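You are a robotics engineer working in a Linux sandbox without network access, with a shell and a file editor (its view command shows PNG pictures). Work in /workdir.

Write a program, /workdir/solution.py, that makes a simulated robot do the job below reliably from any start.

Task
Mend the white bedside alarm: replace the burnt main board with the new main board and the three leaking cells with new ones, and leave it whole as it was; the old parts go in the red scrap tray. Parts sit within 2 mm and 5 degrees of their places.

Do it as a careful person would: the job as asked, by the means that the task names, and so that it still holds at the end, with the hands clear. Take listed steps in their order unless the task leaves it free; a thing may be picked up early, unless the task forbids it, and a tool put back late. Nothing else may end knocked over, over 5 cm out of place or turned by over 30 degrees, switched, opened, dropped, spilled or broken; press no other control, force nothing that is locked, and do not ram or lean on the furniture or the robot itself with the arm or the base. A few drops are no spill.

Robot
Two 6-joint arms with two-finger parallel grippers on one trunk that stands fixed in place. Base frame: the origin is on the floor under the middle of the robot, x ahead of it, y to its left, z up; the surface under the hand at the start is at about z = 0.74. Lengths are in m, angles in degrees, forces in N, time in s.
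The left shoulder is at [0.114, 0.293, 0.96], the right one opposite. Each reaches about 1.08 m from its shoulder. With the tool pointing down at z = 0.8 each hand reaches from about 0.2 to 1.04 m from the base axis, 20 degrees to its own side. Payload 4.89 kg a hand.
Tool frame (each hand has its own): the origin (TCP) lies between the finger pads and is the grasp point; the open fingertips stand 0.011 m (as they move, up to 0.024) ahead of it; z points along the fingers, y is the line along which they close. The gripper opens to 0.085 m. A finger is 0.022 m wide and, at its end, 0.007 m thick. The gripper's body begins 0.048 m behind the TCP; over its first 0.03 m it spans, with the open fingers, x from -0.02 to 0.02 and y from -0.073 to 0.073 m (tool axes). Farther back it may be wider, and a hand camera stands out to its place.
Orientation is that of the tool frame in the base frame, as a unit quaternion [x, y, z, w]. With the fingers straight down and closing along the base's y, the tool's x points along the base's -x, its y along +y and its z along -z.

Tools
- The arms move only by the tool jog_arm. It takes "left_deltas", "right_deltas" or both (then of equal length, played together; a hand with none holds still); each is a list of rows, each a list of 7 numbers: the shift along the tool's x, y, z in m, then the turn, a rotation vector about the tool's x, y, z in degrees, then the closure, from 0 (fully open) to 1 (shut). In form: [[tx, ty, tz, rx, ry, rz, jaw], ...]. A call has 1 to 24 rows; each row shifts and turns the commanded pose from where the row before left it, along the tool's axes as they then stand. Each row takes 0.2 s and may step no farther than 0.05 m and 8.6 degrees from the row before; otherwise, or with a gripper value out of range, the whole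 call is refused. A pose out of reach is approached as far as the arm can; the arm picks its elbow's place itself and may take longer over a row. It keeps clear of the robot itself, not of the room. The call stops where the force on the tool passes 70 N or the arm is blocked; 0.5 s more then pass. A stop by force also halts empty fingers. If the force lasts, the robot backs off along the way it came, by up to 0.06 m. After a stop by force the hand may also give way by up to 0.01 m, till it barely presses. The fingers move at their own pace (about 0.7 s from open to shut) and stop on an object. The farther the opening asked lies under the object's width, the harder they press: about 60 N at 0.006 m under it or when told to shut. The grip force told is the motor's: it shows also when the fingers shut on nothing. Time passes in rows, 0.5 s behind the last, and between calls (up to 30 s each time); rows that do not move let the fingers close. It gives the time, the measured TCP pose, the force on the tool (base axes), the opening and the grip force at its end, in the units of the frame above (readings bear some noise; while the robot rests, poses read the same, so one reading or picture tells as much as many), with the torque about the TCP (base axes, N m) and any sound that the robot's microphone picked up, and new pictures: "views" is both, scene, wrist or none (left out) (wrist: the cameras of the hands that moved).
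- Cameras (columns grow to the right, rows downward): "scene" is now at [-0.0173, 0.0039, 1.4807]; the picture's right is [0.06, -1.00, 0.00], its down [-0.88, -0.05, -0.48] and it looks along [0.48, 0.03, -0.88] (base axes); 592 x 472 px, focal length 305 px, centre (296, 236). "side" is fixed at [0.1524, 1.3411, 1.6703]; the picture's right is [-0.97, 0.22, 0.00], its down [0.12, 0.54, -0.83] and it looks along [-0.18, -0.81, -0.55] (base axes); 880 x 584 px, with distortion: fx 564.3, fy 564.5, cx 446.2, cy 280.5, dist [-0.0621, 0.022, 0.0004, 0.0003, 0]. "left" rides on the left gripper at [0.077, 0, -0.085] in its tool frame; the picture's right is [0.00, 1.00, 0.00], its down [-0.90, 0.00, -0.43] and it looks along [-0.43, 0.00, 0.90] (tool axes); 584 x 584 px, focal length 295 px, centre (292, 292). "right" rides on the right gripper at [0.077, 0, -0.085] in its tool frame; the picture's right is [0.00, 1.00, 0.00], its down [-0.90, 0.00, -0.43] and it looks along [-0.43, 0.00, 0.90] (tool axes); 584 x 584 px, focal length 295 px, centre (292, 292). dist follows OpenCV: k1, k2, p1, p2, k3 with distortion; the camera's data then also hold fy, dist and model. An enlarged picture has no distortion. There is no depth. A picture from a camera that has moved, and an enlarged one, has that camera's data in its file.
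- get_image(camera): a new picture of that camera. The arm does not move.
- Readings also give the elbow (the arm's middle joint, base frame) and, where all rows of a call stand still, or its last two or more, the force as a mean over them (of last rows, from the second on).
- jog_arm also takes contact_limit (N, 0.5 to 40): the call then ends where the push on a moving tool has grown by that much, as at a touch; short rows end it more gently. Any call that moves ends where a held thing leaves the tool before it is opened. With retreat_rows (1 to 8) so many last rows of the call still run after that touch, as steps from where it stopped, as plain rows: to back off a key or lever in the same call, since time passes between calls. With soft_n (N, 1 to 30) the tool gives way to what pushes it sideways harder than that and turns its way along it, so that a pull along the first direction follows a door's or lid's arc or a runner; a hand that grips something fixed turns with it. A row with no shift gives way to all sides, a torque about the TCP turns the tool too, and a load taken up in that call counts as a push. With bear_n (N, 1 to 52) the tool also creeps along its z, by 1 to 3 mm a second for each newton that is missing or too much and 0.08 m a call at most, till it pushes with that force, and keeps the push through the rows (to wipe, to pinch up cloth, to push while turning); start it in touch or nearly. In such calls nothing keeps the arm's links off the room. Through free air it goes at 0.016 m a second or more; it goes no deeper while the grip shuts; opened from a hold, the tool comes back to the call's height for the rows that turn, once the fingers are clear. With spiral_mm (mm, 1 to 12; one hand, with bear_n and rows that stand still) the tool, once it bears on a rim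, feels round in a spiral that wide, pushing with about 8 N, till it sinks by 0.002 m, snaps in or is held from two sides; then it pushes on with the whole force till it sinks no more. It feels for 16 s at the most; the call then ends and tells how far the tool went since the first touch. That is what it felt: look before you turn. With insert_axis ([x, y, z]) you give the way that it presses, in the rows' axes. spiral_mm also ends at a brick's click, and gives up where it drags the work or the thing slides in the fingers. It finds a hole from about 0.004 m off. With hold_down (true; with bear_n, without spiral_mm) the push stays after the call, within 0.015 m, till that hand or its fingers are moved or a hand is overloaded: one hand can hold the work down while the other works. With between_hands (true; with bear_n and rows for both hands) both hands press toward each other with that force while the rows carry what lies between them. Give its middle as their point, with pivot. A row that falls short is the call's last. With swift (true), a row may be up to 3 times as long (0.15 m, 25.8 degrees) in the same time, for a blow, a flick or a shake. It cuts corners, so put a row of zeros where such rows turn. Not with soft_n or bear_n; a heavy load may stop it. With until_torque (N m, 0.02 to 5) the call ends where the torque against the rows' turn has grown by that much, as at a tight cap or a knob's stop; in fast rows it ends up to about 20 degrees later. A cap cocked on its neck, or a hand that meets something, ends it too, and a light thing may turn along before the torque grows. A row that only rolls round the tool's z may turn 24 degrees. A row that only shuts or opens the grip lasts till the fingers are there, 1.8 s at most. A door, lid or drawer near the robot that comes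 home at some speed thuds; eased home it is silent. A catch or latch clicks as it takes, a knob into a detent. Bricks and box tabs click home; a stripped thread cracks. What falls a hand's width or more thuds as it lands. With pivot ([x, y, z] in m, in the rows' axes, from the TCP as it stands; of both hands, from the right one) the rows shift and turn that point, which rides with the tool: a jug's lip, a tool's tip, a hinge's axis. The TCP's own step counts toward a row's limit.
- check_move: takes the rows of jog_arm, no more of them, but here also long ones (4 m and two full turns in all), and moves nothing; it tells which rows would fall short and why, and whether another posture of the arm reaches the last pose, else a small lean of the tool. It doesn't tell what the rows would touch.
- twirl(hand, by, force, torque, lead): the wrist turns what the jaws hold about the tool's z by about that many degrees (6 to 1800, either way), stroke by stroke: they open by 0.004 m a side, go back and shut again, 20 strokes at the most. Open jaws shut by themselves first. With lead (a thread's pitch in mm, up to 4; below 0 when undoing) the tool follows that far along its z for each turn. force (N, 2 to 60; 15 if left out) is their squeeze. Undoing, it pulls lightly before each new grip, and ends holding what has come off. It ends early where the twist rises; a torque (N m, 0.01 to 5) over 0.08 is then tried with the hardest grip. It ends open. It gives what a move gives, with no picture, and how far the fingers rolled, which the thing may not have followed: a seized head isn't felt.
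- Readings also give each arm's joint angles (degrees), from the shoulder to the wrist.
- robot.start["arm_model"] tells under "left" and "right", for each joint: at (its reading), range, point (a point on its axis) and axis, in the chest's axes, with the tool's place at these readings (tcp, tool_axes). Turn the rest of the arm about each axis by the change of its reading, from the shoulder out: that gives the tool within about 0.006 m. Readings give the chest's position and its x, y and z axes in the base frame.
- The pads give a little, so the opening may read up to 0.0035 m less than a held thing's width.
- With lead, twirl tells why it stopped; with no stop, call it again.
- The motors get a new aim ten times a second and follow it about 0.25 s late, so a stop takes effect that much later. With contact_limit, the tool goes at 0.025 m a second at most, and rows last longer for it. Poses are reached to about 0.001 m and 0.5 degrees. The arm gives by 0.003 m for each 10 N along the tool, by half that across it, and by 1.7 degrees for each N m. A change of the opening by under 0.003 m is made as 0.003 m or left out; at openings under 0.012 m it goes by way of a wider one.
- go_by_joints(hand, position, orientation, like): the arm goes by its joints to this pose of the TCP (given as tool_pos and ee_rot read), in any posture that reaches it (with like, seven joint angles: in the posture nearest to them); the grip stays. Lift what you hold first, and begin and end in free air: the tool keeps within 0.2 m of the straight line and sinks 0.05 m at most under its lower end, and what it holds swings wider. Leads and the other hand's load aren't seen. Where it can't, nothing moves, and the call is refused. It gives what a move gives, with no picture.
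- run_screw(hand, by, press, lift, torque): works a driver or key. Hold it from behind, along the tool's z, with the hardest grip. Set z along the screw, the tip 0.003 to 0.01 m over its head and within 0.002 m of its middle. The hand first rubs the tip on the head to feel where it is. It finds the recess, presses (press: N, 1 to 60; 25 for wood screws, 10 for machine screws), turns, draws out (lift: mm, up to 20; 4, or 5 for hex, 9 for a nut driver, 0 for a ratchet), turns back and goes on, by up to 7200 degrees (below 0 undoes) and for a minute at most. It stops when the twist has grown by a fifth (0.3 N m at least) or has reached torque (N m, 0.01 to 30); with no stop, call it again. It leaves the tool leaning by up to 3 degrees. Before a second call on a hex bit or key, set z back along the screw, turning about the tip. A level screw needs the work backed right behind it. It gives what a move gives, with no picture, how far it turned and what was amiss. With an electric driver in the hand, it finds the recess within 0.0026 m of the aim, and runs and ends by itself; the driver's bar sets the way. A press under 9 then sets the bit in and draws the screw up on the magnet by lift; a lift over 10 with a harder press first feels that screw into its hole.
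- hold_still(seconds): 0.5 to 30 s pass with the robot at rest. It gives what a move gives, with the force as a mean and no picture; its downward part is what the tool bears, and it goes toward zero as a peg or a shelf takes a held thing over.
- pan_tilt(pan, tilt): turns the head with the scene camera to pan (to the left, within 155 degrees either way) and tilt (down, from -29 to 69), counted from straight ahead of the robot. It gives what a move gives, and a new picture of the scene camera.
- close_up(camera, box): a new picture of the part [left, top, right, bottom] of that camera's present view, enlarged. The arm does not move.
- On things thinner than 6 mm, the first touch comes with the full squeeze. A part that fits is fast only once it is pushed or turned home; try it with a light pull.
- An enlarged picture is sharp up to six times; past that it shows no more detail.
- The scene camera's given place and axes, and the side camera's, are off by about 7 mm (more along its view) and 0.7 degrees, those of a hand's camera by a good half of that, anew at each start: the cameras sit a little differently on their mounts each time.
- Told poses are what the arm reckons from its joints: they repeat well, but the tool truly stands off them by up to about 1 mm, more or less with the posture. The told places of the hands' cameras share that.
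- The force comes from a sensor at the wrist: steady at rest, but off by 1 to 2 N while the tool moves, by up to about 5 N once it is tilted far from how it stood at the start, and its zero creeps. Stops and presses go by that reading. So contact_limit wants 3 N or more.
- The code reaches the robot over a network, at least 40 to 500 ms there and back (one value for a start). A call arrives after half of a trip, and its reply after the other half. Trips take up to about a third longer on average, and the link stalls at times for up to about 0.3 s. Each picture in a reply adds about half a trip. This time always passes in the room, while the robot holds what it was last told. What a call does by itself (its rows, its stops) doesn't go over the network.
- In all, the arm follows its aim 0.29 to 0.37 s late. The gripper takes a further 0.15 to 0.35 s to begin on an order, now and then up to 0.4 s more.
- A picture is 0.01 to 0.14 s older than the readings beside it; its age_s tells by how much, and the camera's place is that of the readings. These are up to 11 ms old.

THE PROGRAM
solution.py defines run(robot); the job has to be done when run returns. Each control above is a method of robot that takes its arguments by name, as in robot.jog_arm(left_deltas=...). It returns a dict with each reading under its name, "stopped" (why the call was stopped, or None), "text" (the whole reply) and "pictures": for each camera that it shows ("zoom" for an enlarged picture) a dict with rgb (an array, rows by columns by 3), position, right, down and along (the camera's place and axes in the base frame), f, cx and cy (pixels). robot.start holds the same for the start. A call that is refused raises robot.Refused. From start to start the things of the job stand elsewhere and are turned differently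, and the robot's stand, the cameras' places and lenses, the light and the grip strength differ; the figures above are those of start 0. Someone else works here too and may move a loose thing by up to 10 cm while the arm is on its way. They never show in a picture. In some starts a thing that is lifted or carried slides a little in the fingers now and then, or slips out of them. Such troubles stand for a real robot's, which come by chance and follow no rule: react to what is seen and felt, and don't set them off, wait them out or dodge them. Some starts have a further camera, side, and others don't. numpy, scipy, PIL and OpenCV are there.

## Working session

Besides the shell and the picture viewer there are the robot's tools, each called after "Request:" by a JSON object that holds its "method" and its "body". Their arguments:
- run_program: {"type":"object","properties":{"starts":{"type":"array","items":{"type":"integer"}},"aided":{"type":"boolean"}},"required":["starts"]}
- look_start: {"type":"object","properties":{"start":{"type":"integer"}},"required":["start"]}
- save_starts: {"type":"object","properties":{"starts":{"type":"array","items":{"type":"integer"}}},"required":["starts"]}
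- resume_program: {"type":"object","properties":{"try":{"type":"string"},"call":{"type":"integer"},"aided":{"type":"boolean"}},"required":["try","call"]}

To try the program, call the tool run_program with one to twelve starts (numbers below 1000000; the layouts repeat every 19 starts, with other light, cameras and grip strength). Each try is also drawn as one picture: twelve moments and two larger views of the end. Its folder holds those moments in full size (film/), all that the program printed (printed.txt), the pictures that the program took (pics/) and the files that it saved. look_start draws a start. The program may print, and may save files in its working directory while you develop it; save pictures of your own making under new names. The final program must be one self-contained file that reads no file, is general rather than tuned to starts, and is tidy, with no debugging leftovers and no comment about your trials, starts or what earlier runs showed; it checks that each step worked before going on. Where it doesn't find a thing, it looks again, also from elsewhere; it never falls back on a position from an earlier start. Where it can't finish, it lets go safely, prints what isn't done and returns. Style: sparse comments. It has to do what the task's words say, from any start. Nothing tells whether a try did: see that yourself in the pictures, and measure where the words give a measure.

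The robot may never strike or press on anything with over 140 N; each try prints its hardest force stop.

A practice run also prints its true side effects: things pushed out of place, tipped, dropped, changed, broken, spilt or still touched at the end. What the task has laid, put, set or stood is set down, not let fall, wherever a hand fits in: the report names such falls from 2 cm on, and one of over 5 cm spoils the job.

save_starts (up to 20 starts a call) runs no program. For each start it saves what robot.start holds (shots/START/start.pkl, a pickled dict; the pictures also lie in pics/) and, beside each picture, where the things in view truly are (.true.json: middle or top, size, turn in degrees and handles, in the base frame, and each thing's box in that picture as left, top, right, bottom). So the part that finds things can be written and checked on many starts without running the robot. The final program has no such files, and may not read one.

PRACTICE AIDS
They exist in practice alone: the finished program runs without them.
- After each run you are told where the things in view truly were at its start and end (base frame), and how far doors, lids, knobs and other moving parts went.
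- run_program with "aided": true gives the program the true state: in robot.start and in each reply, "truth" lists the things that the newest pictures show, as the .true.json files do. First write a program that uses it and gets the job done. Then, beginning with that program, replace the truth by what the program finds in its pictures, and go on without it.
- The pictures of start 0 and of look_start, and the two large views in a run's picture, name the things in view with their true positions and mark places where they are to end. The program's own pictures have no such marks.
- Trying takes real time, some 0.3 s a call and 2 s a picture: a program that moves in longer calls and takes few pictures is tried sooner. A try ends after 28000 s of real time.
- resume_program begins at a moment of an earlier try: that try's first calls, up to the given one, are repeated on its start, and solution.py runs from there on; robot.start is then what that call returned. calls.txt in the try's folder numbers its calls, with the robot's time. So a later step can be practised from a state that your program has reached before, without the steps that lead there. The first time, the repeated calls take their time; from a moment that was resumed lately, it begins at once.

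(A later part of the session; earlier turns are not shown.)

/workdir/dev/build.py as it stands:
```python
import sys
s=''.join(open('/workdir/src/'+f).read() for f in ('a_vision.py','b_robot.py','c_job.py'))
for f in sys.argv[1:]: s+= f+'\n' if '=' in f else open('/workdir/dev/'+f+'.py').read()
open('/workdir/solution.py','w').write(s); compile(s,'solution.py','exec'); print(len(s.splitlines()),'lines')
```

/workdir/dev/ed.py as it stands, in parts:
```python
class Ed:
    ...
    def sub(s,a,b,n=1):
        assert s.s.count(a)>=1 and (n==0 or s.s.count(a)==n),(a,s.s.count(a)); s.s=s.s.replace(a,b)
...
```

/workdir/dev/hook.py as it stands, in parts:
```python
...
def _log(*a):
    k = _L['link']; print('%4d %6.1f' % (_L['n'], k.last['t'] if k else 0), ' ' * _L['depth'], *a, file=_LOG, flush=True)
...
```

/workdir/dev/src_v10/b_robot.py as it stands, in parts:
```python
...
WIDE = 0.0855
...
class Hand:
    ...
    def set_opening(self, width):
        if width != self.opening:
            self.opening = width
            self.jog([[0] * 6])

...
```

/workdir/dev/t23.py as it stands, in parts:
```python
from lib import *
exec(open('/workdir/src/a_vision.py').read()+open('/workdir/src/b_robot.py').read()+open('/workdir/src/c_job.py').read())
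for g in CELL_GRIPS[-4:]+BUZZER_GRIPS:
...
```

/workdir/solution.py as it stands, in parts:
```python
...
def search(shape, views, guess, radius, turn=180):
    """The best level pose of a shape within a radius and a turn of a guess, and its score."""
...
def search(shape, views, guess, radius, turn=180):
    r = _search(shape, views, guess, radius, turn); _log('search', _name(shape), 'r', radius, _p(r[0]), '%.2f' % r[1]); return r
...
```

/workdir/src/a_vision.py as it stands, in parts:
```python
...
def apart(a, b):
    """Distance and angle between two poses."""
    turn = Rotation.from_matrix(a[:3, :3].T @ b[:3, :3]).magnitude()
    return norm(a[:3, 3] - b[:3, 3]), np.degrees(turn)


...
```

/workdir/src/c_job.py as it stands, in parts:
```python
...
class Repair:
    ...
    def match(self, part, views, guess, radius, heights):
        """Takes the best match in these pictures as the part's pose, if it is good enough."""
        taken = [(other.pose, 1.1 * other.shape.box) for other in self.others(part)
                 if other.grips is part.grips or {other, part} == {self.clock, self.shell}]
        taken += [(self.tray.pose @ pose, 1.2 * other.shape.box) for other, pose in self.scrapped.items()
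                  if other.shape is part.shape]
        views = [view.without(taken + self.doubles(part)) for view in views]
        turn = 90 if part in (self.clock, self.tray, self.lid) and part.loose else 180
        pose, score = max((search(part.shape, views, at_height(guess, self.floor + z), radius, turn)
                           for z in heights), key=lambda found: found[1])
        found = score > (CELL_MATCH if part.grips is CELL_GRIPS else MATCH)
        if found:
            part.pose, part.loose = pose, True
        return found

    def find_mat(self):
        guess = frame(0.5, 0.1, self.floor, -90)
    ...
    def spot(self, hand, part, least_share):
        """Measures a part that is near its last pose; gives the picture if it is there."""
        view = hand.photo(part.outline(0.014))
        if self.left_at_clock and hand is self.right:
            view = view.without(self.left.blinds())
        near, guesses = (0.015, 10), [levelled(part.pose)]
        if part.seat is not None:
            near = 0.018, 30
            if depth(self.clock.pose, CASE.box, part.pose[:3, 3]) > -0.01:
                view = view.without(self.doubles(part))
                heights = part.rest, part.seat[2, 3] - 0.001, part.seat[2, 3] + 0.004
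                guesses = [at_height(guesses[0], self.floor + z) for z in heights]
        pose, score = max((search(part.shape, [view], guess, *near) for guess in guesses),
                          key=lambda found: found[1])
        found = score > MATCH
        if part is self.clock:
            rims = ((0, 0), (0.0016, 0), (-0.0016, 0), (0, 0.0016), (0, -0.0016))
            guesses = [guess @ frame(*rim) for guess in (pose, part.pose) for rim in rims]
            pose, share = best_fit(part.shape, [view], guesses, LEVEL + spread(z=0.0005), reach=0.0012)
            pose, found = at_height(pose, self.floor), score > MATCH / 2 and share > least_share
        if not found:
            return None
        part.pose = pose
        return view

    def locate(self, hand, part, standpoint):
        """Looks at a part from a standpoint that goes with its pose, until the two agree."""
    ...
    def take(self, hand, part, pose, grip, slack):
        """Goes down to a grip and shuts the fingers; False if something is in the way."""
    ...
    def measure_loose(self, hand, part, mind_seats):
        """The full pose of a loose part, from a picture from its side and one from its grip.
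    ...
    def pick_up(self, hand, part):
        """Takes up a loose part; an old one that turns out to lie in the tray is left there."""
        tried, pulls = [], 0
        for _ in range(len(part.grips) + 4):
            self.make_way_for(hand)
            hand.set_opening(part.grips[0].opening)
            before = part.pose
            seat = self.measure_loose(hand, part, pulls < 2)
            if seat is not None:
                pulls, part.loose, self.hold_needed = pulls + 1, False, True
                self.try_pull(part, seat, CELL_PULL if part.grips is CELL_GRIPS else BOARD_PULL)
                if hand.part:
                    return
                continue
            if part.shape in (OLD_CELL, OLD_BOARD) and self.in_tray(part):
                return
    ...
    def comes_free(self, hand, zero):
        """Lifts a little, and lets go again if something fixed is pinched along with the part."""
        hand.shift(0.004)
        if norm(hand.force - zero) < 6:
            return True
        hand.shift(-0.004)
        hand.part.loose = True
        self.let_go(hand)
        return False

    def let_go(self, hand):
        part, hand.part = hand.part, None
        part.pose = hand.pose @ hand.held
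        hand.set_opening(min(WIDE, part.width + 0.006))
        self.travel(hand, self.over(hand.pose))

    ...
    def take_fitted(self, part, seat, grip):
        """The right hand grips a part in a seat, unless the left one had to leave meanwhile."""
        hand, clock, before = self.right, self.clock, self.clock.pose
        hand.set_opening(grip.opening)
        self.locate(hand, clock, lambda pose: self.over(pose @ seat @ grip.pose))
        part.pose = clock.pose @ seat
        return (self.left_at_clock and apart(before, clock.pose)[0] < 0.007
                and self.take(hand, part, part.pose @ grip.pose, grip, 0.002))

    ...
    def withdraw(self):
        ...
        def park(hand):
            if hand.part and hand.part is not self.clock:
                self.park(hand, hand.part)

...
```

```bash
cd /workdir && cat dev/ed.py; cat > dev/e11.py <<'EOF'
import sys; sys.path.insert(0,'/workdir/dev')
f='/workdir/src/c_job.py'; s=open(f).read()
def rep(a,b):
    global s
    assert s.count(a)==1,(s.count(a),a); s=s.replace(a,b)
rep("""        hand.part.loose = True
        self.let_go(hand)
""","""        self.let_go(hand)
""")
rep("""        part.pose = hand.pose @ hand.held
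        hand.set_opening(min(WIDE""","""        part.pose, part.loose = hand.pose @ hand.held, not part.fitted
        hand.set_opening(min(WIDE""")
rep("""        part.pose, part.loose = pose, True
        return True

    def transfer""","""        part.pose = pose
        return True

    def transfer""")
rep("if hand.part and hand.part is not self.clock:","if hand.part and hand.part is not self.clock and not hand.part.fitted:")
open(f,'w').write(s)
EOF
python3 dev/e11.py && cat > dev/pre_miss.py <<'EOF'
RESUME='/workdir/runs/062_start269/ck11.pkl'
LAST=12
_press = Repair.press
_cnt=[0]
def _pr(self, zero, force, lowest):
    _cnt[0]+=1
    if _cnt[0]==1:
        _log('FAKE MISS'); return False
    return _press(self, zero, force, lowest)
Repair.press=_pr
EOF
python3 dev/build.py hook pre_miss; grep -n "" runs/062_start269/calls.txt | sed -n '350,360p' | cut -c1-150
```

```text
class Ed:
    def __init__(s,f): s.f='/workdir/'+f; s.s=open(s.f).read()
    def __enter__(s): return s
    def __exit__(s,t,*a):
        if t is None: open(s.f,'w').write(s.s)
    def sub(s,a,b,n=1):
        assert s.s.count(a)>=1 and (n==0 or s.s.count(a)==n),(a,s.s.count(a)); s.s=s.s.replace(a,b)
    def between(s,a,b,new):
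        assert s.s.count(a)==1,(a,s.s.count(a)); i=s.s.index(a); j=s.s.index(b,i+1); s.s=s.s[:i]+new+s.s[j:]
1831 lines
350:350 695.0 s jog_arm
351:351 696.5 s jog_arm
352:352 698.0 s jog_arm
353:353 700.2 s jog_arm
354:354 701.9 s jog_arm
355:355 703.4 s jog_arm
356:356 704.5 s jog_arm
357:357 707.4 s jog_arm
358:358 707.6 s close_up
359:359 709.5 s jog_arm
360:360 709.8 s close_up
```

```bash
cd /workdir && tail -12 solution.py && grep -n "not part.fitted" src/c_job.py && ls runs | tail -3 && ls runs/062_start269 | head -20
```

```text
_wrap(Repair, 'look_around', lambda s, r, h, c: (np.save('holders%03d.npy' % _L['n'], apply(inv(levelled(c.pose)), r)), '%d %s' % (len(r), [int(g.intrusion(apply(inv(levelled(c.pose)), r))) for g in CELL_GRIPS]))[1], False)
_wrap(Repair, 'take', lambda s, r, h, p, pose, g, *a: '%s grip %s' % (r, p.grips.index(g) if g in p.grips else '-'), False)
RESUME='/workdir/runs/062_start269/ck11.pkl'
LAST=12
_press = Repair.press
_cnt=[0]
def _pr(self, zero, force, lowest):
    _cnt[0]+=1
    if _cnt[0]==1:
        _log('FAKE MISS'); return False
    return _press(self, zero, force, lowest)
Repair.press=_pr
590:        part.pose, part.loose = hand.pose @ hand.held, not part.fitted
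739:        part.loose = not part.fitted
754:        part.loose = not part.fitted
876:        part.loose = not part.fitted
921:        if not part.fitted:
060_start269
061_start269
062_start269
calls.txt
ck10.pkl
ck11.pkl
film
film.png
holders323.npy
holders378.npy
log.txt
pics
printed.txt
solution.py
views.pkl
```

Request:
{"method": "resume_program", "body": {"try": "062_start269", "call": 355, "aided": true}}

```text
start 269: the program ran to its end; ended at 1025 s after 176 calls; force stops 0; side effects: none; picture: runs/063_start269/film.png
truly, at the start (base frame, m): clock front case middle [0.451, 0.073, 0.759], turned -128.0 degrees; new main board middle [0.426, -0.076, 0.764], turned -96.0 degrees; clock back shell middle [0.45, 0.075, 0.775], turned -128.0 degrees; new cell middle [0.41, -0.17, 0.756], turned 8.0 degrees; new cell middle [0.351, -0.183, 0.756], turned 17.0 degrees; new cell middle [0.431, -0.235, 0.756], turned -114.0 degrees; battery bay lid middle [0.441, 0.064, 0.785], turned -128.0 degrees; red scrap tray top [0.568, -0.157, 0.755], turned -96.0 degrees; scrap tray middle [0.568, -0.157, 0.764], turned -96.0 degrees; leaflet middle [0.852, 0.146, 0.873], turned -88.0 degrees; project board middle [0.515, 0.055, 0.75], turned -96.0 degrees; teal t-shirt middle [0.644, 0.587, 0.776], its own corners (two of the hem, then the upper outer ends) [[0.589, 0.542, 0.741], [0.626, 0.658, 0.741], [0.567, 0.587, 0.744], [0.668, 0.507, 0.741]], the middle of its top edge [0.603, 0.507, 0.762], 14% lying open
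truly, at the end (base frame, m): clock front case middle [0.513, -0.027, 0.759], turned -135.0 degrees; clock back shell middle [0.512, -0.026, 0.775], turned -135.0 degrees; new cell middle [0.502, -0.036, 0.784], turned -135.0 degrees; new cell middle [0.519, -0.019, 0.784], turned -134.0 degrees; battery bay lid middle [0.502, -0.036, 0.785], turned -135.0 degrees; burnt main board middle [0.565, -0.206, 0.76], turned 172.0 degrees; leaking cell middle [0.574, -0.153, 0.76], turned -98.0 degrees; leaking cell middle [0.578, -0.129, 0.76], turned -99.0 degrees; leaking cell middle [0.581, -0.103, 0.76], turned -99.0 degrees; red scrap tray top [0.572, -0.161, 0.755], turned -98.0 degrees; banana plug middle [0.424, 0.698, 0.746], turned 180.0 degrees; banana plug middle [0.386, 0.698, 0.746], turned -180.0 degrees; banana plug middle [0.466, 0.698, 0.746], turned 180.0 degrees; banana plug middle [0.344, 0.698, 0.746], turned 180.0 degrees; banana plug middle [0.504, 0.698, 0.746], turned 180.0 degrees; banana plug middle [0.306, 0.698, 0.746], turned -180.0 degrees
NOT DONE
calls 531 t 1024.6
```

```bash
cd /workdir && cat runs/063_start269/log.txt | cut -c1-200 | grep -v "settle\|search" | sed -n '28,150p'; cat runs/063_start269/printed.txt
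```

```text
 393  768.1     = lower gap 0.0 side [-0.1 -0.7] right (0.4902 -0.0104 0.7763 y-127.8 p0.1) F[-0.6, -0.1, 0.6] w0.0169
 395  771.2     = squeeze True right (0.4900 -0.0094 0.7764 y-127.8 p0.1) F[-0.9, -0.3, 0.2] w0.0099
 395  771.2    = take True grip 0
 396  772.7     = shift 4.0 z0.7803 F[-0.3, -0.3, -0.1]
 396  772.7    = comes_free True 0.5
 397  774.5   = held_squarely True [-0.1 -0.1 -0.3 y0.0]
 399  778.2    fit OPEN_BAY (0.4573 0.0800 0.7506 y-127.1 p-0.0) 0.98/0.58 ~ clock front case [0.46, 0.078, 0.759] -127.0 0
 399  778.2   = spot right clock True
 400  778.2    held sunk -0.1 0.94 at (0.4642 0.0901 0.7993 y142.9 p0.0) ~ new cell [0.465, 0.089, 0.8] -127.0 3
 400  778.2   = sunk_in_fingers no
 402  782.8     !  stopped in row 5 (right hand): TOUCH
 402  782.8    = lower gap 4.1 side [0.  0.1] right (0.4631 0.0881 0.8081 y142.5 p0.3) F[-1.4, -0.2, -1.1] w0.0099
 402  782.8    FAKE MISS
 402  782.8   = press_home False off [ 0.2 -0.1  4.1]
 405  787.3   > pick_up right new cell 3
 408  790.1     = spot right new cell 3 True
 408  790.1    = measure_loose (0.4624 0.0890 0.7873 y142.6 p-0.0) SEAT
 408  790.1    > try_pull new cell 3
 408  790.1     > hold_clock
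 411  798.9       fit OPEN_BAY (0.4591 0.0797 0.7500 y-126.8 p-0.0) 0.99/0.52 ~ clock front case [0.46, 0.078, 0.759] -127.0 0
 411  798.9      = spot left clock True
 413  805.5      = lower gap 0.0 side [ 0.2 -0.4] left (0.4996 0.1331 0.7732 y-126.4 p-60.6) F[1.7, 0.5, 0.8] w0.0853
 416  809.9      = squeeze True left (0.4998 0.1338 0.7713 y-126.4 p-59.9) F[1.5, 0.6, 0.5] w0.0699
 417  811.4     = shift -6.8 z0.7711 F[-2.5, -0.6, 21.1]
 418  812.9     = shift -2.1 z0.7709 F[-3.3, -1.6, 25.5]
 419  814.3     = shift -1.1 z0.7707 F[-1.9, -1.5, 30.5]
 422  819.3      fit OPEN_BAY (0.4583 0.0806 0.7500 y-127.0 p-0.0) 0.99/0.99 ~ clock front case [0.461, 0.079, 0.759] -127.0 0
 422  819.3     = spot right clock True
 423  824.2       !  stopped in row 16 (right hand): TOUCH
 423  824.2      = lower gap 2.5 side [1.  1.8] right (0.4628 0.0879 0.8059 y142.9 p-0.1) F[-0.9, 0.6, 1.3] w0.0169
 425  827.4     = take False grip -
 432  844.0     = spot right new cell 3 True
 432  844.0    = measure_loose (0.4639 0.0897 0.7873 y143.0 p-0.0) SEAT
 432  844.0    > try_pull new cell 3
 432  844.0     > hold_clock
 435  852.7       fit OPEN_BAY (0.4599 0.0802 0.7500 y-126.8 p-0.0) 1.00/0.57 ~ clock front case [0.461, 0.079, 0.759] -127.0 0
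 435  852.7      = spot left clock True
 437  859.0      = lower gap 0.0 side [ 0.  -0.3] left (0.5002 0.1338 0.7732 y-126.1 p-60.2) F[1.8, 0.2, 0.8] w0.0853
 439  862.4      = squeeze True left (0.5001 0.1339 0.7713 y-125.9 p-60.2) F[3.0, 0.3, 0.6] w0.0699
 440  863.8     = shift -6.9 z0.7711 F[-3.0, -0.2, 27.0]
 443  868.8      fit OPEN_BAY (0.4589 0.0809 0.7501 y-127.2 p-0.0) 1.00/1.00 ~ clock front case [0.461, 0.079, 0.759] -127.0 0
 443  868.8     = spot right clock True
 444  873.5       !  stopped in row 15 (right hand): TOUCH
 444  873.5      = lower gap 5.0 side [0.  0.1] right (0.4624 0.0865 0.8084 y142.8 p0.1) F[-0.8, 0.5, 0.4] w0.0169
 446  876.6     = take False grip -
 453  893.4     = spot right new cell 3 True
 455  895.8     fit NEW_CELL (0.4644 0.0899 0.7883 y142.4 p-0.9) 1.00/1.00 ~ new cell [0.466, 0.088, 0.788] -128.0 2
 455  895.8    = measure_loose (0.4645 0.0899 0.7882 y142.2 p-0.0)
 456  900.5     = lower gap 0.0 side [ 0.2 -0.2] right (0.4647 0.0897 0.8095 y142.1 p-0.1) F[-1.1, 0.4, 0.3] w0.0169
 458  903.7     = squeeze True right (0.4646 0.0897 0.8085 y142.1 p-0.1) F[-1.2, 0.2, 0.6] w0.0099
 458  903.7    = take True grip 0
 459  905.2     = shift 4.0 z0.8121 F[-0.7, -0.3, -1.8]
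 459  905.2    = comes_free True 1.1
 460  906.7   = held_squarely True [-0.2 0.0 0.1 y0.1]
 461  906.7    fit OPEN_BAY (0.4637 0.0820 0.7503 y-130.7 p-0.0) 0.55/0.18 ~ clock front case [0.464, 0.083, 0.77] -127.0 9
 461  906.7   = spot right clock False
 461  906.7   > find right clock 0
 464  909.7    fit OPEN_BAY (0.4831 0.0927 0.7503 y-134.4 p-0.0) 0.56/0.19 ~ clock front case [0.477, 0.088, 0.77] -131.0 8
 464  909.7   = spot right clock False
 464  909.7   > find right clock 1
 467  912.8    fit OPEN_BAY (0.4871 0.0891 0.7503 y-138.8 p-0.0) 0.57/0.17 ~ clock front case [0.481, 0.085, 0.769] -136.0 7
 467  912.8   = spot right clock False
 467  912.8   > find right clock 2
 473  922.3    fit OPEN_BAY (0.5111 -0.0251 0.7503 y-134.6 p-0.0) 1.00/0.75 ~ clock front case [0.513, -0.027, 0.759] -135.0 0
 473  922.3   = spot right clock True
 475  924.7    held sunk 6.7 0.61 at (0.5177 -0.0179 0.7998 y135.1 p0.2) ~ new cell [0.516, -0.016, 0.801] -135.0 32
 475  924.7   = sunk_in_fingers SLID
 475  924.7   > transfer right new cell 3
 475  924.7    = free_place (0.4215 0.0158 0.7556 y-134.6 p0.0)
 477  933.7     !  stopped in row 14 (right hand): TOUCH
 477  933.7    = lower gap 11.0 side [-0.1 -0.3] right (0.4215 0.0156 0.7749 y-134.4 p-0.1) F[-1.5, 0.0, 1.1] w0.0099
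 480  939.2   > pick_up right new cell 3
 483  941.9     = spot right new cell 3 True
 485  944.1     fit NEW_CELL (0.4178 0.0124 0.7576 y-134.5 p0.3) 0.83/0.77 ~ new cell [0.419, 0.012, 0.756] -45.0 30
 485  944.1    = measure_loose (0.4181 0.0127 0.7555 y-134.5 p-0.0)
 487  950.2     = lower gap 0.0 side [-0.1  0.3] right (0.4180 0.0130 0.7760 y-134.4 p0.2) F[-1.2, -0.1, 0.7] w0.0169
 488  951.8     = squeeze True right (0.4180 0.0130 0.7761 y-134.4 p0.2) F[-1.2, 0.0, 1.0] w0.0099
 488  951.8    = take True grip 0
 489  953.2     = shift 4.0 z0.7803 F[-0.9, -0.2, -0.8]
 489  953.2    = comes_free True 1.3
 490  955.1   = held_squarely True [-0.2 -0.1 -0.1 y-0.2]
 492  958.8    fit OPEN_BAY (0.5111 -0.0249 0.7505 y-134.6 p-0.0) 0.97/0.88 ~ clock front case [0.513, -0.027, 0.759] -135.0 0
 492  958.8   = spot right clock True
 493  958.8    held sunk 1.5 0.88 at (0.5181 -0.0176 0.8004 y135.4 p-0.0) ~ new cell [0.519, -0.018, 0.8] -135.0 30
 493  958.8   = sunk_in_fingers no
 496  964.7     !  stopped in row 5 (right hand): TOUCH
 496  964.7    = lower gap 5.3 side [-0.3  0. ] right (0.5179 -0.0177 0.8092 y135.6 p0.2) F[-1.0, -0.1, -0.8] w0.0099
 497  966.2    = shift -3.0 z0.8090 F[-2.4, -1.1, 4.9]
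 498  967.7     ! ['heard: snap'] 
 498  967.7    = shift -3.0 z0.8057 F[-2.3, -0.9, 4.6]
 499  969.2    = shift 1.1 z0.8057 F[-0.9, -0.2, 0.6]
 499  969.2   = press_home True off [0.7 0.1 1.8]
 502  974.6  STEP 12 fit the lid
 502  974.6  > put_in lid 45
 502  974.6   > pick_up right lid
 505  980.4     = spot right lid True
 507  982.7     fit LID (0.4373 0.2786 0.7511 y-128.2 p-0.8) 1.00/1.00 ~ battery bay lid [0.439, 0.278, 0.758] -128.0 0
 507  982.7    = measure_loose (0.4374 0.2787 0.7506 y-128.3 p-0.0)
 508  987.4     = lower gap 0.0 side [0.9 0.3] right (0.4383 0.2790 0.7752 y-128.2 p0.2) F[-1.0, 0.0, 0.4] w0.0697
 511  992.0     = squeeze True right (0.4374 0.2787 0.7745 y-128.2 p0.2) F[-0.9, -0.3, 1.1] w0.0551
 511  992.0    = take True grip 0
 512  993.5     = shift 4.0 z0.7783 F[-0.9, -0.5, -0.4]
 512  993.5    = comes_free True 0.7
 513  995.4   = held_squarely True [0.0 -0.1 0.4 y-0.1]
 515  998.1    fit OPEN_BAY (0.5109 -0.0254 0.7506 y-134.6 p-0.0) 1.00/0.83 ~ clock front case [0.513, -0.027, 0.759] -135.0 0
 515  998.1   = spot right clock True
 517 1000.6    held sunk 1.6 0.48 at (0.5010 -0.0356 0.7944 y-134.6 p0.1) ~ battery bay lid [0.502, -0.036, 0.802] -135.0 0
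 517 1000.6   = sunk_in_fingers no
 520 1006.1     !  stopped in row 7 (right hand): TOUCH
 520 1006.1    = lower gap 1.7 side [-0.2 -0.1] right (0.5010 -0.0355 0.8019 y-134.5 p0.3) F[-0.6, -0.5, 1.6] w0.0551
 521 1007.6    = shift -3.0 z0.8018 F[-1.4, -1.0, 7.4]
 522 1009.1    = shift -3.0 z0.8019 F[-2.8, -2.0, 14.7]
 523 1010.6    = shift -3.0 z0.8018 F[-3.1, -3.1, 21.8]
 524 1012.1     ! ['heard: snap'] 
 524 1012.1    = shift -3.0 z0.8006 F[-3.6, -1.6, 24.5]
 525 1013.6    = shift 5.6 z0.8007 F[-0.2, 1.0, 12.2]
 526 1015.1    = shift 2.7 z0.8007 F[0.5, -1.0, 7.9]
 527 1016.5    = shift 1.7 z0.8008 F[1.0, 1.8, 3.1]
 527 1016.5   = press_home True off [ 0.2 -0.   0.6]
NOT DONE
calls 531 t 1024.6
```

View /workdir/runs/063_start269/film.png

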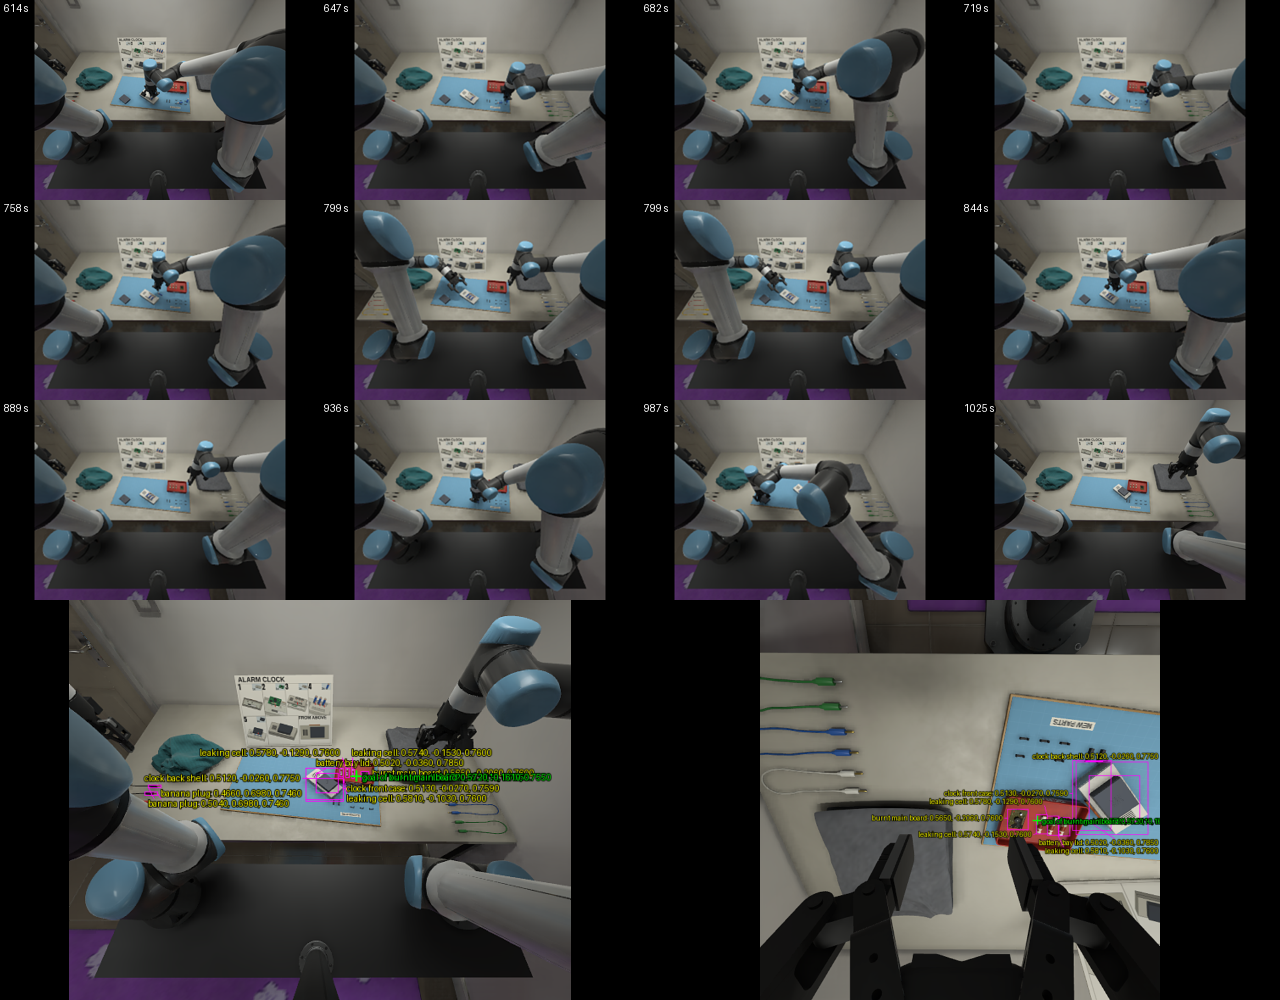

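```bash
cd /workdir && python3 - <<'EOF'
import sys; sys.path.insert(0,'dev')
from ed import Ed
with Ed('src/c_job.py') as e:
    e.sub("""        part.pose = clock.pose @ seat
        return (self.left_at_clock and apart(before, clock.pose)[0] < 0.007
                and self.take(hand, part, part.pose @ grip.pose, grip, 0.002))""",
"""        part.pose, slack = clock.pose @ seat, 0.002 if part.fitted else 0.006
        return (self.left_at_clock and apart(before, clock.pose)[0] < 0.007
                and self.take(hand, part, part.pose @ grip.pose, grip, slack))""")
    e.sub("seat = self.measure_loose(hand, part, pulls < 2)","seat = self.measure_loose(hand, part, pulls < 3)")
EOF
python3 dev/build.py hook pre_miss LAST=11
```

```text
1832 lines
```

Request:
{"method": "resume_program", "body": {"try": "062_start269", "call": 355, "aided": true}}

```text
start 269: the program ran to its end; ended at 903 s after 107 calls; force stops 0; side effects: none; picture: runs/064_start269/film.png
truly, at the start (base frame, m): clock front case middle [0.451, 0.073, 0.759], turned -128.0 degrees; new main board middle [0.426, -0.076, 0.764], turned -96.0 degrees; clock back shell middle [0.45, 0.075, 0.775], turned -128.0 degrees; new cell middle [0.41, -0.17, 0.756], turned 8.0 degrees; new cell middle [0.351, -0.183, 0.756], turned 17.0 degrees; new cell middle [0.431, -0.235, 0.756], turned -114.0 degrees; battery bay lid middle [0.441, 0.064, 0.785], turned -128.0 degrees; red scrap tray top [0.568, -0.157, 0.755], turned -96.0 degrees; scrap tray middle [0.568, -0.157, 0.764], turned -96.0 degrees; leaflet middle [0.852, 0.146, 0.873], turned -88.0 degrees; project board middle [0.515, 0.055, 0.75], turned -96.0 degrees; teal t-shirt middle [0.644, 0.587, 0.776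], its own corners (two of the hem, then the upper outer ends) [[0.589, 0.542, 0.741], [0.626, 0.658, 0.741], [0.567, 0.587, 0.744], [0.668, 0.507, 0.741]], the middle of its top edge [0.603, 0.507, 0.762], 14% lying open
truly, at the end (base frame, m): clock front case middle [0.46, 0.079, 0.759], turned -127.0 degrees; clock back shell middle [0.459, 0.08, 0.775], turned -127.0 degrees; new cell middle [0.45, 0.068, 0.784], turned -128.0 degrees; new cell middle [0.436, 0.049, 0.784], turned -128.0 degrees; new cell middle [0.465, 0.088, 0.784], turned -128.0 degrees; battery bay lid middle [0.439, 0.278, 0.758], turned -128.0 degrees; burnt main board middle [0.564, -0.203, 0.76], turned 174.0 degrees; leaking cell middle [0.571, -0.152, 0.76], turned -96.0 degrees; leaking cell middle [0.573, -0.127, 0.76], turned -97.0 degrees; leaking cell middle [0.575, -0.101, 0.76], turned -97.0 degrees; red scrap tray top [0.568, -0.157, 0.755], turned -96.0 degrees; banana plug middle [0.424, 0.698, 0.746], turned 180.0 degrees; banana plug middle [0.386, 0.698, 0.746], turned -180.0 degrees; banana plug middle [0.466, 0.698, 0.746], turned 180.0 degrees; banana plug middle [0.344, 0.698, 0.746], turned 180.0 degrees; banana plug middle [0.504, 0.698, 0.746], turned 180.0 degrees
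NOT DONE
calls 462 t 902.9
```

```bash
cd /workdir && cat runs/064_start269/log.txt | cut -c1-170 | grep -v "settle\|search\|spot" | sed -n '34,100p'
```

```text
 406  793.5     !  stopped in row 5 (right hand): TOUCH
 406  793.5    = lower gap 4.9 side [-0.4 -0.1] right (0.4629 0.0882 0.8091 y142.4 p0.3) F[-0.8, 0.3, -0.9] w0.0099
 406  793.5    FAKE MISS
 406  793.5   = press_home False off [ 0.1 -0.   4.9]
 409  798.6   > pick_up right new cell 3
 412  801.4    = measure_loose (0.4631 0.0880 0.7873 y142.5 p-0.0) SEAT
 412  801.4    > try_pull new cell 3
 412  801.4     > hold_clock
 415  810.1       fit OPEN_BAY (0.4586 0.0789 0.7500 y-126.9 p-0.0) 0.97/0.59 ~ clock front case [0.46, 0.078, 0.759] -127.0 0
 417  816.6      = lower gap 0.0 side [-0.1 -0. ] left (0.4989 0.1327 0.7726 y-127.2 p-60.0) F[2.4, 0.4, 1.0] w0.0853
 419  819.8      = squeeze True left (0.4992 0.1328 0.7718 y-127.3 p-60.0) F[2.4, 0.7, 0.7] w0.0699
 420  821.2     = shift -6.8 z0.7716 F[-1.2, 2.8, 28.3]
 423  826.2      fit OPEN_BAY (0.4578 0.0797 0.7500 y-127.2 p-0.0) 1.00/1.00 ~ clock front case [0.46, 0.078, 0.759] -127.0 0
 424  831.1       !  stopped in row 16 (right hand): TOUCH
 424  831.1      = lower gap 3.1 side [0.8 0.8] right (0.4621 0.0859 0.8065 y142.9 p0.2) F[-0.5, 0.2, 0.3] w0.0161
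 427  835.7      = squeeze True right (0.4611 0.0852 0.8064 y142.9 p0.2) F[-2.1, -1.4, 3.6] w0.0104
 427  835.7     = take True grip -
 427  835.7     > pull
 428  837.2      = shift -6.3 z0.7704 F[-4.4, 0.8, 24.4]
 429  838.7      = shift -1.4 z0.7700 F[-1.3, -1.6, 28.1]
 430  841.0     = pull True left (0.5002 0.1330 0.7698 y-127.1 p-61.0) F[-4.5, 0.6, 28.2] w0.0699 | right (0.4606 0.0847 0.8156 y142.9 p0.2) F[-0.7, 0.1, -0.7] w0.0104
 432  844.0   = shift 6.8 z0.7700 F[2.5, 2.0, 1.4]
 435  851.9   = held_squarely False [0.2 -4.0 -2.6 y-0.0]
 435  851.9   > transfer right new cell 3
 435  851.9    = free_place (0.5101 0.0046 0.7556 y-127.2 p0.0)
 437  860.6     !  stopped in row 15 (right hand): TOUCH
 437  860.6    = lower gap 9.3 side [0.2 0.9] right (0.5133 0.0029 0.7759 y-127.0 p0.4) F[-0.4, -0.4, 1.6] w0.0104
 440  865.7   > pick_up right new cell 3
 445  870.7     fit NEW_CELL (0.5071 0.0078 0.7563 y-127.3 p-0.8) 1.00/1.00 ~ new cell [0.509, 0.007, 0.756] -37.0 53
 445  870.7    = measure_loose (0.5073 0.0080 0.7556 y-127.1 p-0.0)
 446  875.5     = lower gap 0.0 side [ 0.3 -0.7] right (0.5076 0.0073 0.7769 y-127.0 p-0.0) F[-0.7, 0.0, -0.2] w0.0169
 448  878.4     = squeeze True right (0.5077 0.0084 0.7759 y-127.0 p-0.0) F[-0.8, 0.0, 0.2] w0.0099
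 448  878.4    = take True grip 0
 449  879.9     = shift 4.0 z0.7801 F[-0.6, -0.2, -0.4]
 449  879.9    = comes_free True 0.6
 450  881.8   = held_squarely True [-0.5 0.0 0.2 y-0.1]
 452  885.5    fit OPEN_BAY (0.4582 0.0802 0.7504 y-127.6 p-0.0) 1.00/0.80 ~ clock front case [0.461, 0.078, 0.759] -128.0 0
 453  885.5    held sunk 0.6 1.00 at (0.4641 0.0880 0.8011 y142.7 p-0.5) ~ new cell [0.465, 0.087, 0.802] -126.0 62
 453  885.5   = sunk_in_fingers no
 455  890.0     !  stopped in row 5 (right hand): TOUCH
 455  890.0    = lower gap 4.0 side [0.1 0. ] right (0.4643 0.0886 0.8076 y142.4 p0.2) F[-0.7, -0.5, -0.9] w0.0099
 456  891.5    = shift -3.0 z0.8072 F[-1.4, -0.8, 2.8]
 457  893.0     ! ['heard: snap'] 
 457  893.0    = shift -3.0 z0.8042 F[-2.3, -1.8, 4.2]
 458  894.5    = shift 0.9 z0.8040 F[-1.4, -0.9, 3.2]
 458  894.5   = press_home True off [-0.   0.6  0.4]
```

```bash
cd /workdir && python3 dev/build.py && awk 'length>105{print FILENAME": "FNR": "length}' solution.py; python3 - <<'EOF'
import ast,re
s=open('/workdir/solution.py').read(); t=ast.parse(s)
names=set()
for n in ast.walk(t):
    if isinstance(n,(ast.FunctionDef,ast.ClassDef)): names.add(n.name)
    if isinstance(n,ast.Name) and isinstance(n.ctx,ast.Store): names.add(n.id)
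    if isinstance(n,ast.Attribute) and isinstance(n.ctx,ast.Store): names.add(n.attr)
    if isinstance(n,ast.arg): names.add(n.arg)
print('once:',[n for n in names if len(re.findall(r'\b'+n+r'\b',s))<2])
print([l for l in s.splitlines() if re.search(r'truth|open\(|pickle|print\(',l)])
print([l.strip() for l in s.splitlines() if '#' in l])
EOF
cp solution.py dev/solution_v11.py; rm -rf dev/src_v11; cp -r src dev/src_v11; python3 -c "
print([(n,n%19) for n in (307,311,316,304,305,306,308,309,310,312,313,314)])"
```

```text
1718 lines
once: ['run']
["                print('While withdrawing:', trouble)", '            print(f\'Trouble in the step "{name}": {trouble}.\')', "    print('Not done: ' + ', '.join(name for name, _ in steps) if steps else 'The clock is mended.')"]
['# Geometry', '# Shapes. An edge sample is a row of point, tangent and the side it is seen from.', '# The clock lies on its face; its x runs from the grille to the far end, its y to the snooze bar.', '# Pictures', '# The robot', '# The job', '# A board that lies flat is too thin to be taken by its edges.', '# While the left hand holds the grille end, the right one leans away from it.', '# Case and shell are flush: only a corner of the fingertips can take the case alone, and the', '# other corner then juts out under it. So the clock is lifted for that, and set down upright.', '# Moving about', '# Finding things', '# Room on the mat', '# Taking and putting', '# Taking apart', '# Putting together', 'self.let_go(hand)  # It may be wedged in the clips, and would lift the clock.']
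[(307, 3), (311, 7), (316, 12), (304, 0), (305, 1), (306, 2), (308, 4), (309, 5), (310, 6), (312, 8), (313, 9), (314, 10)]
```

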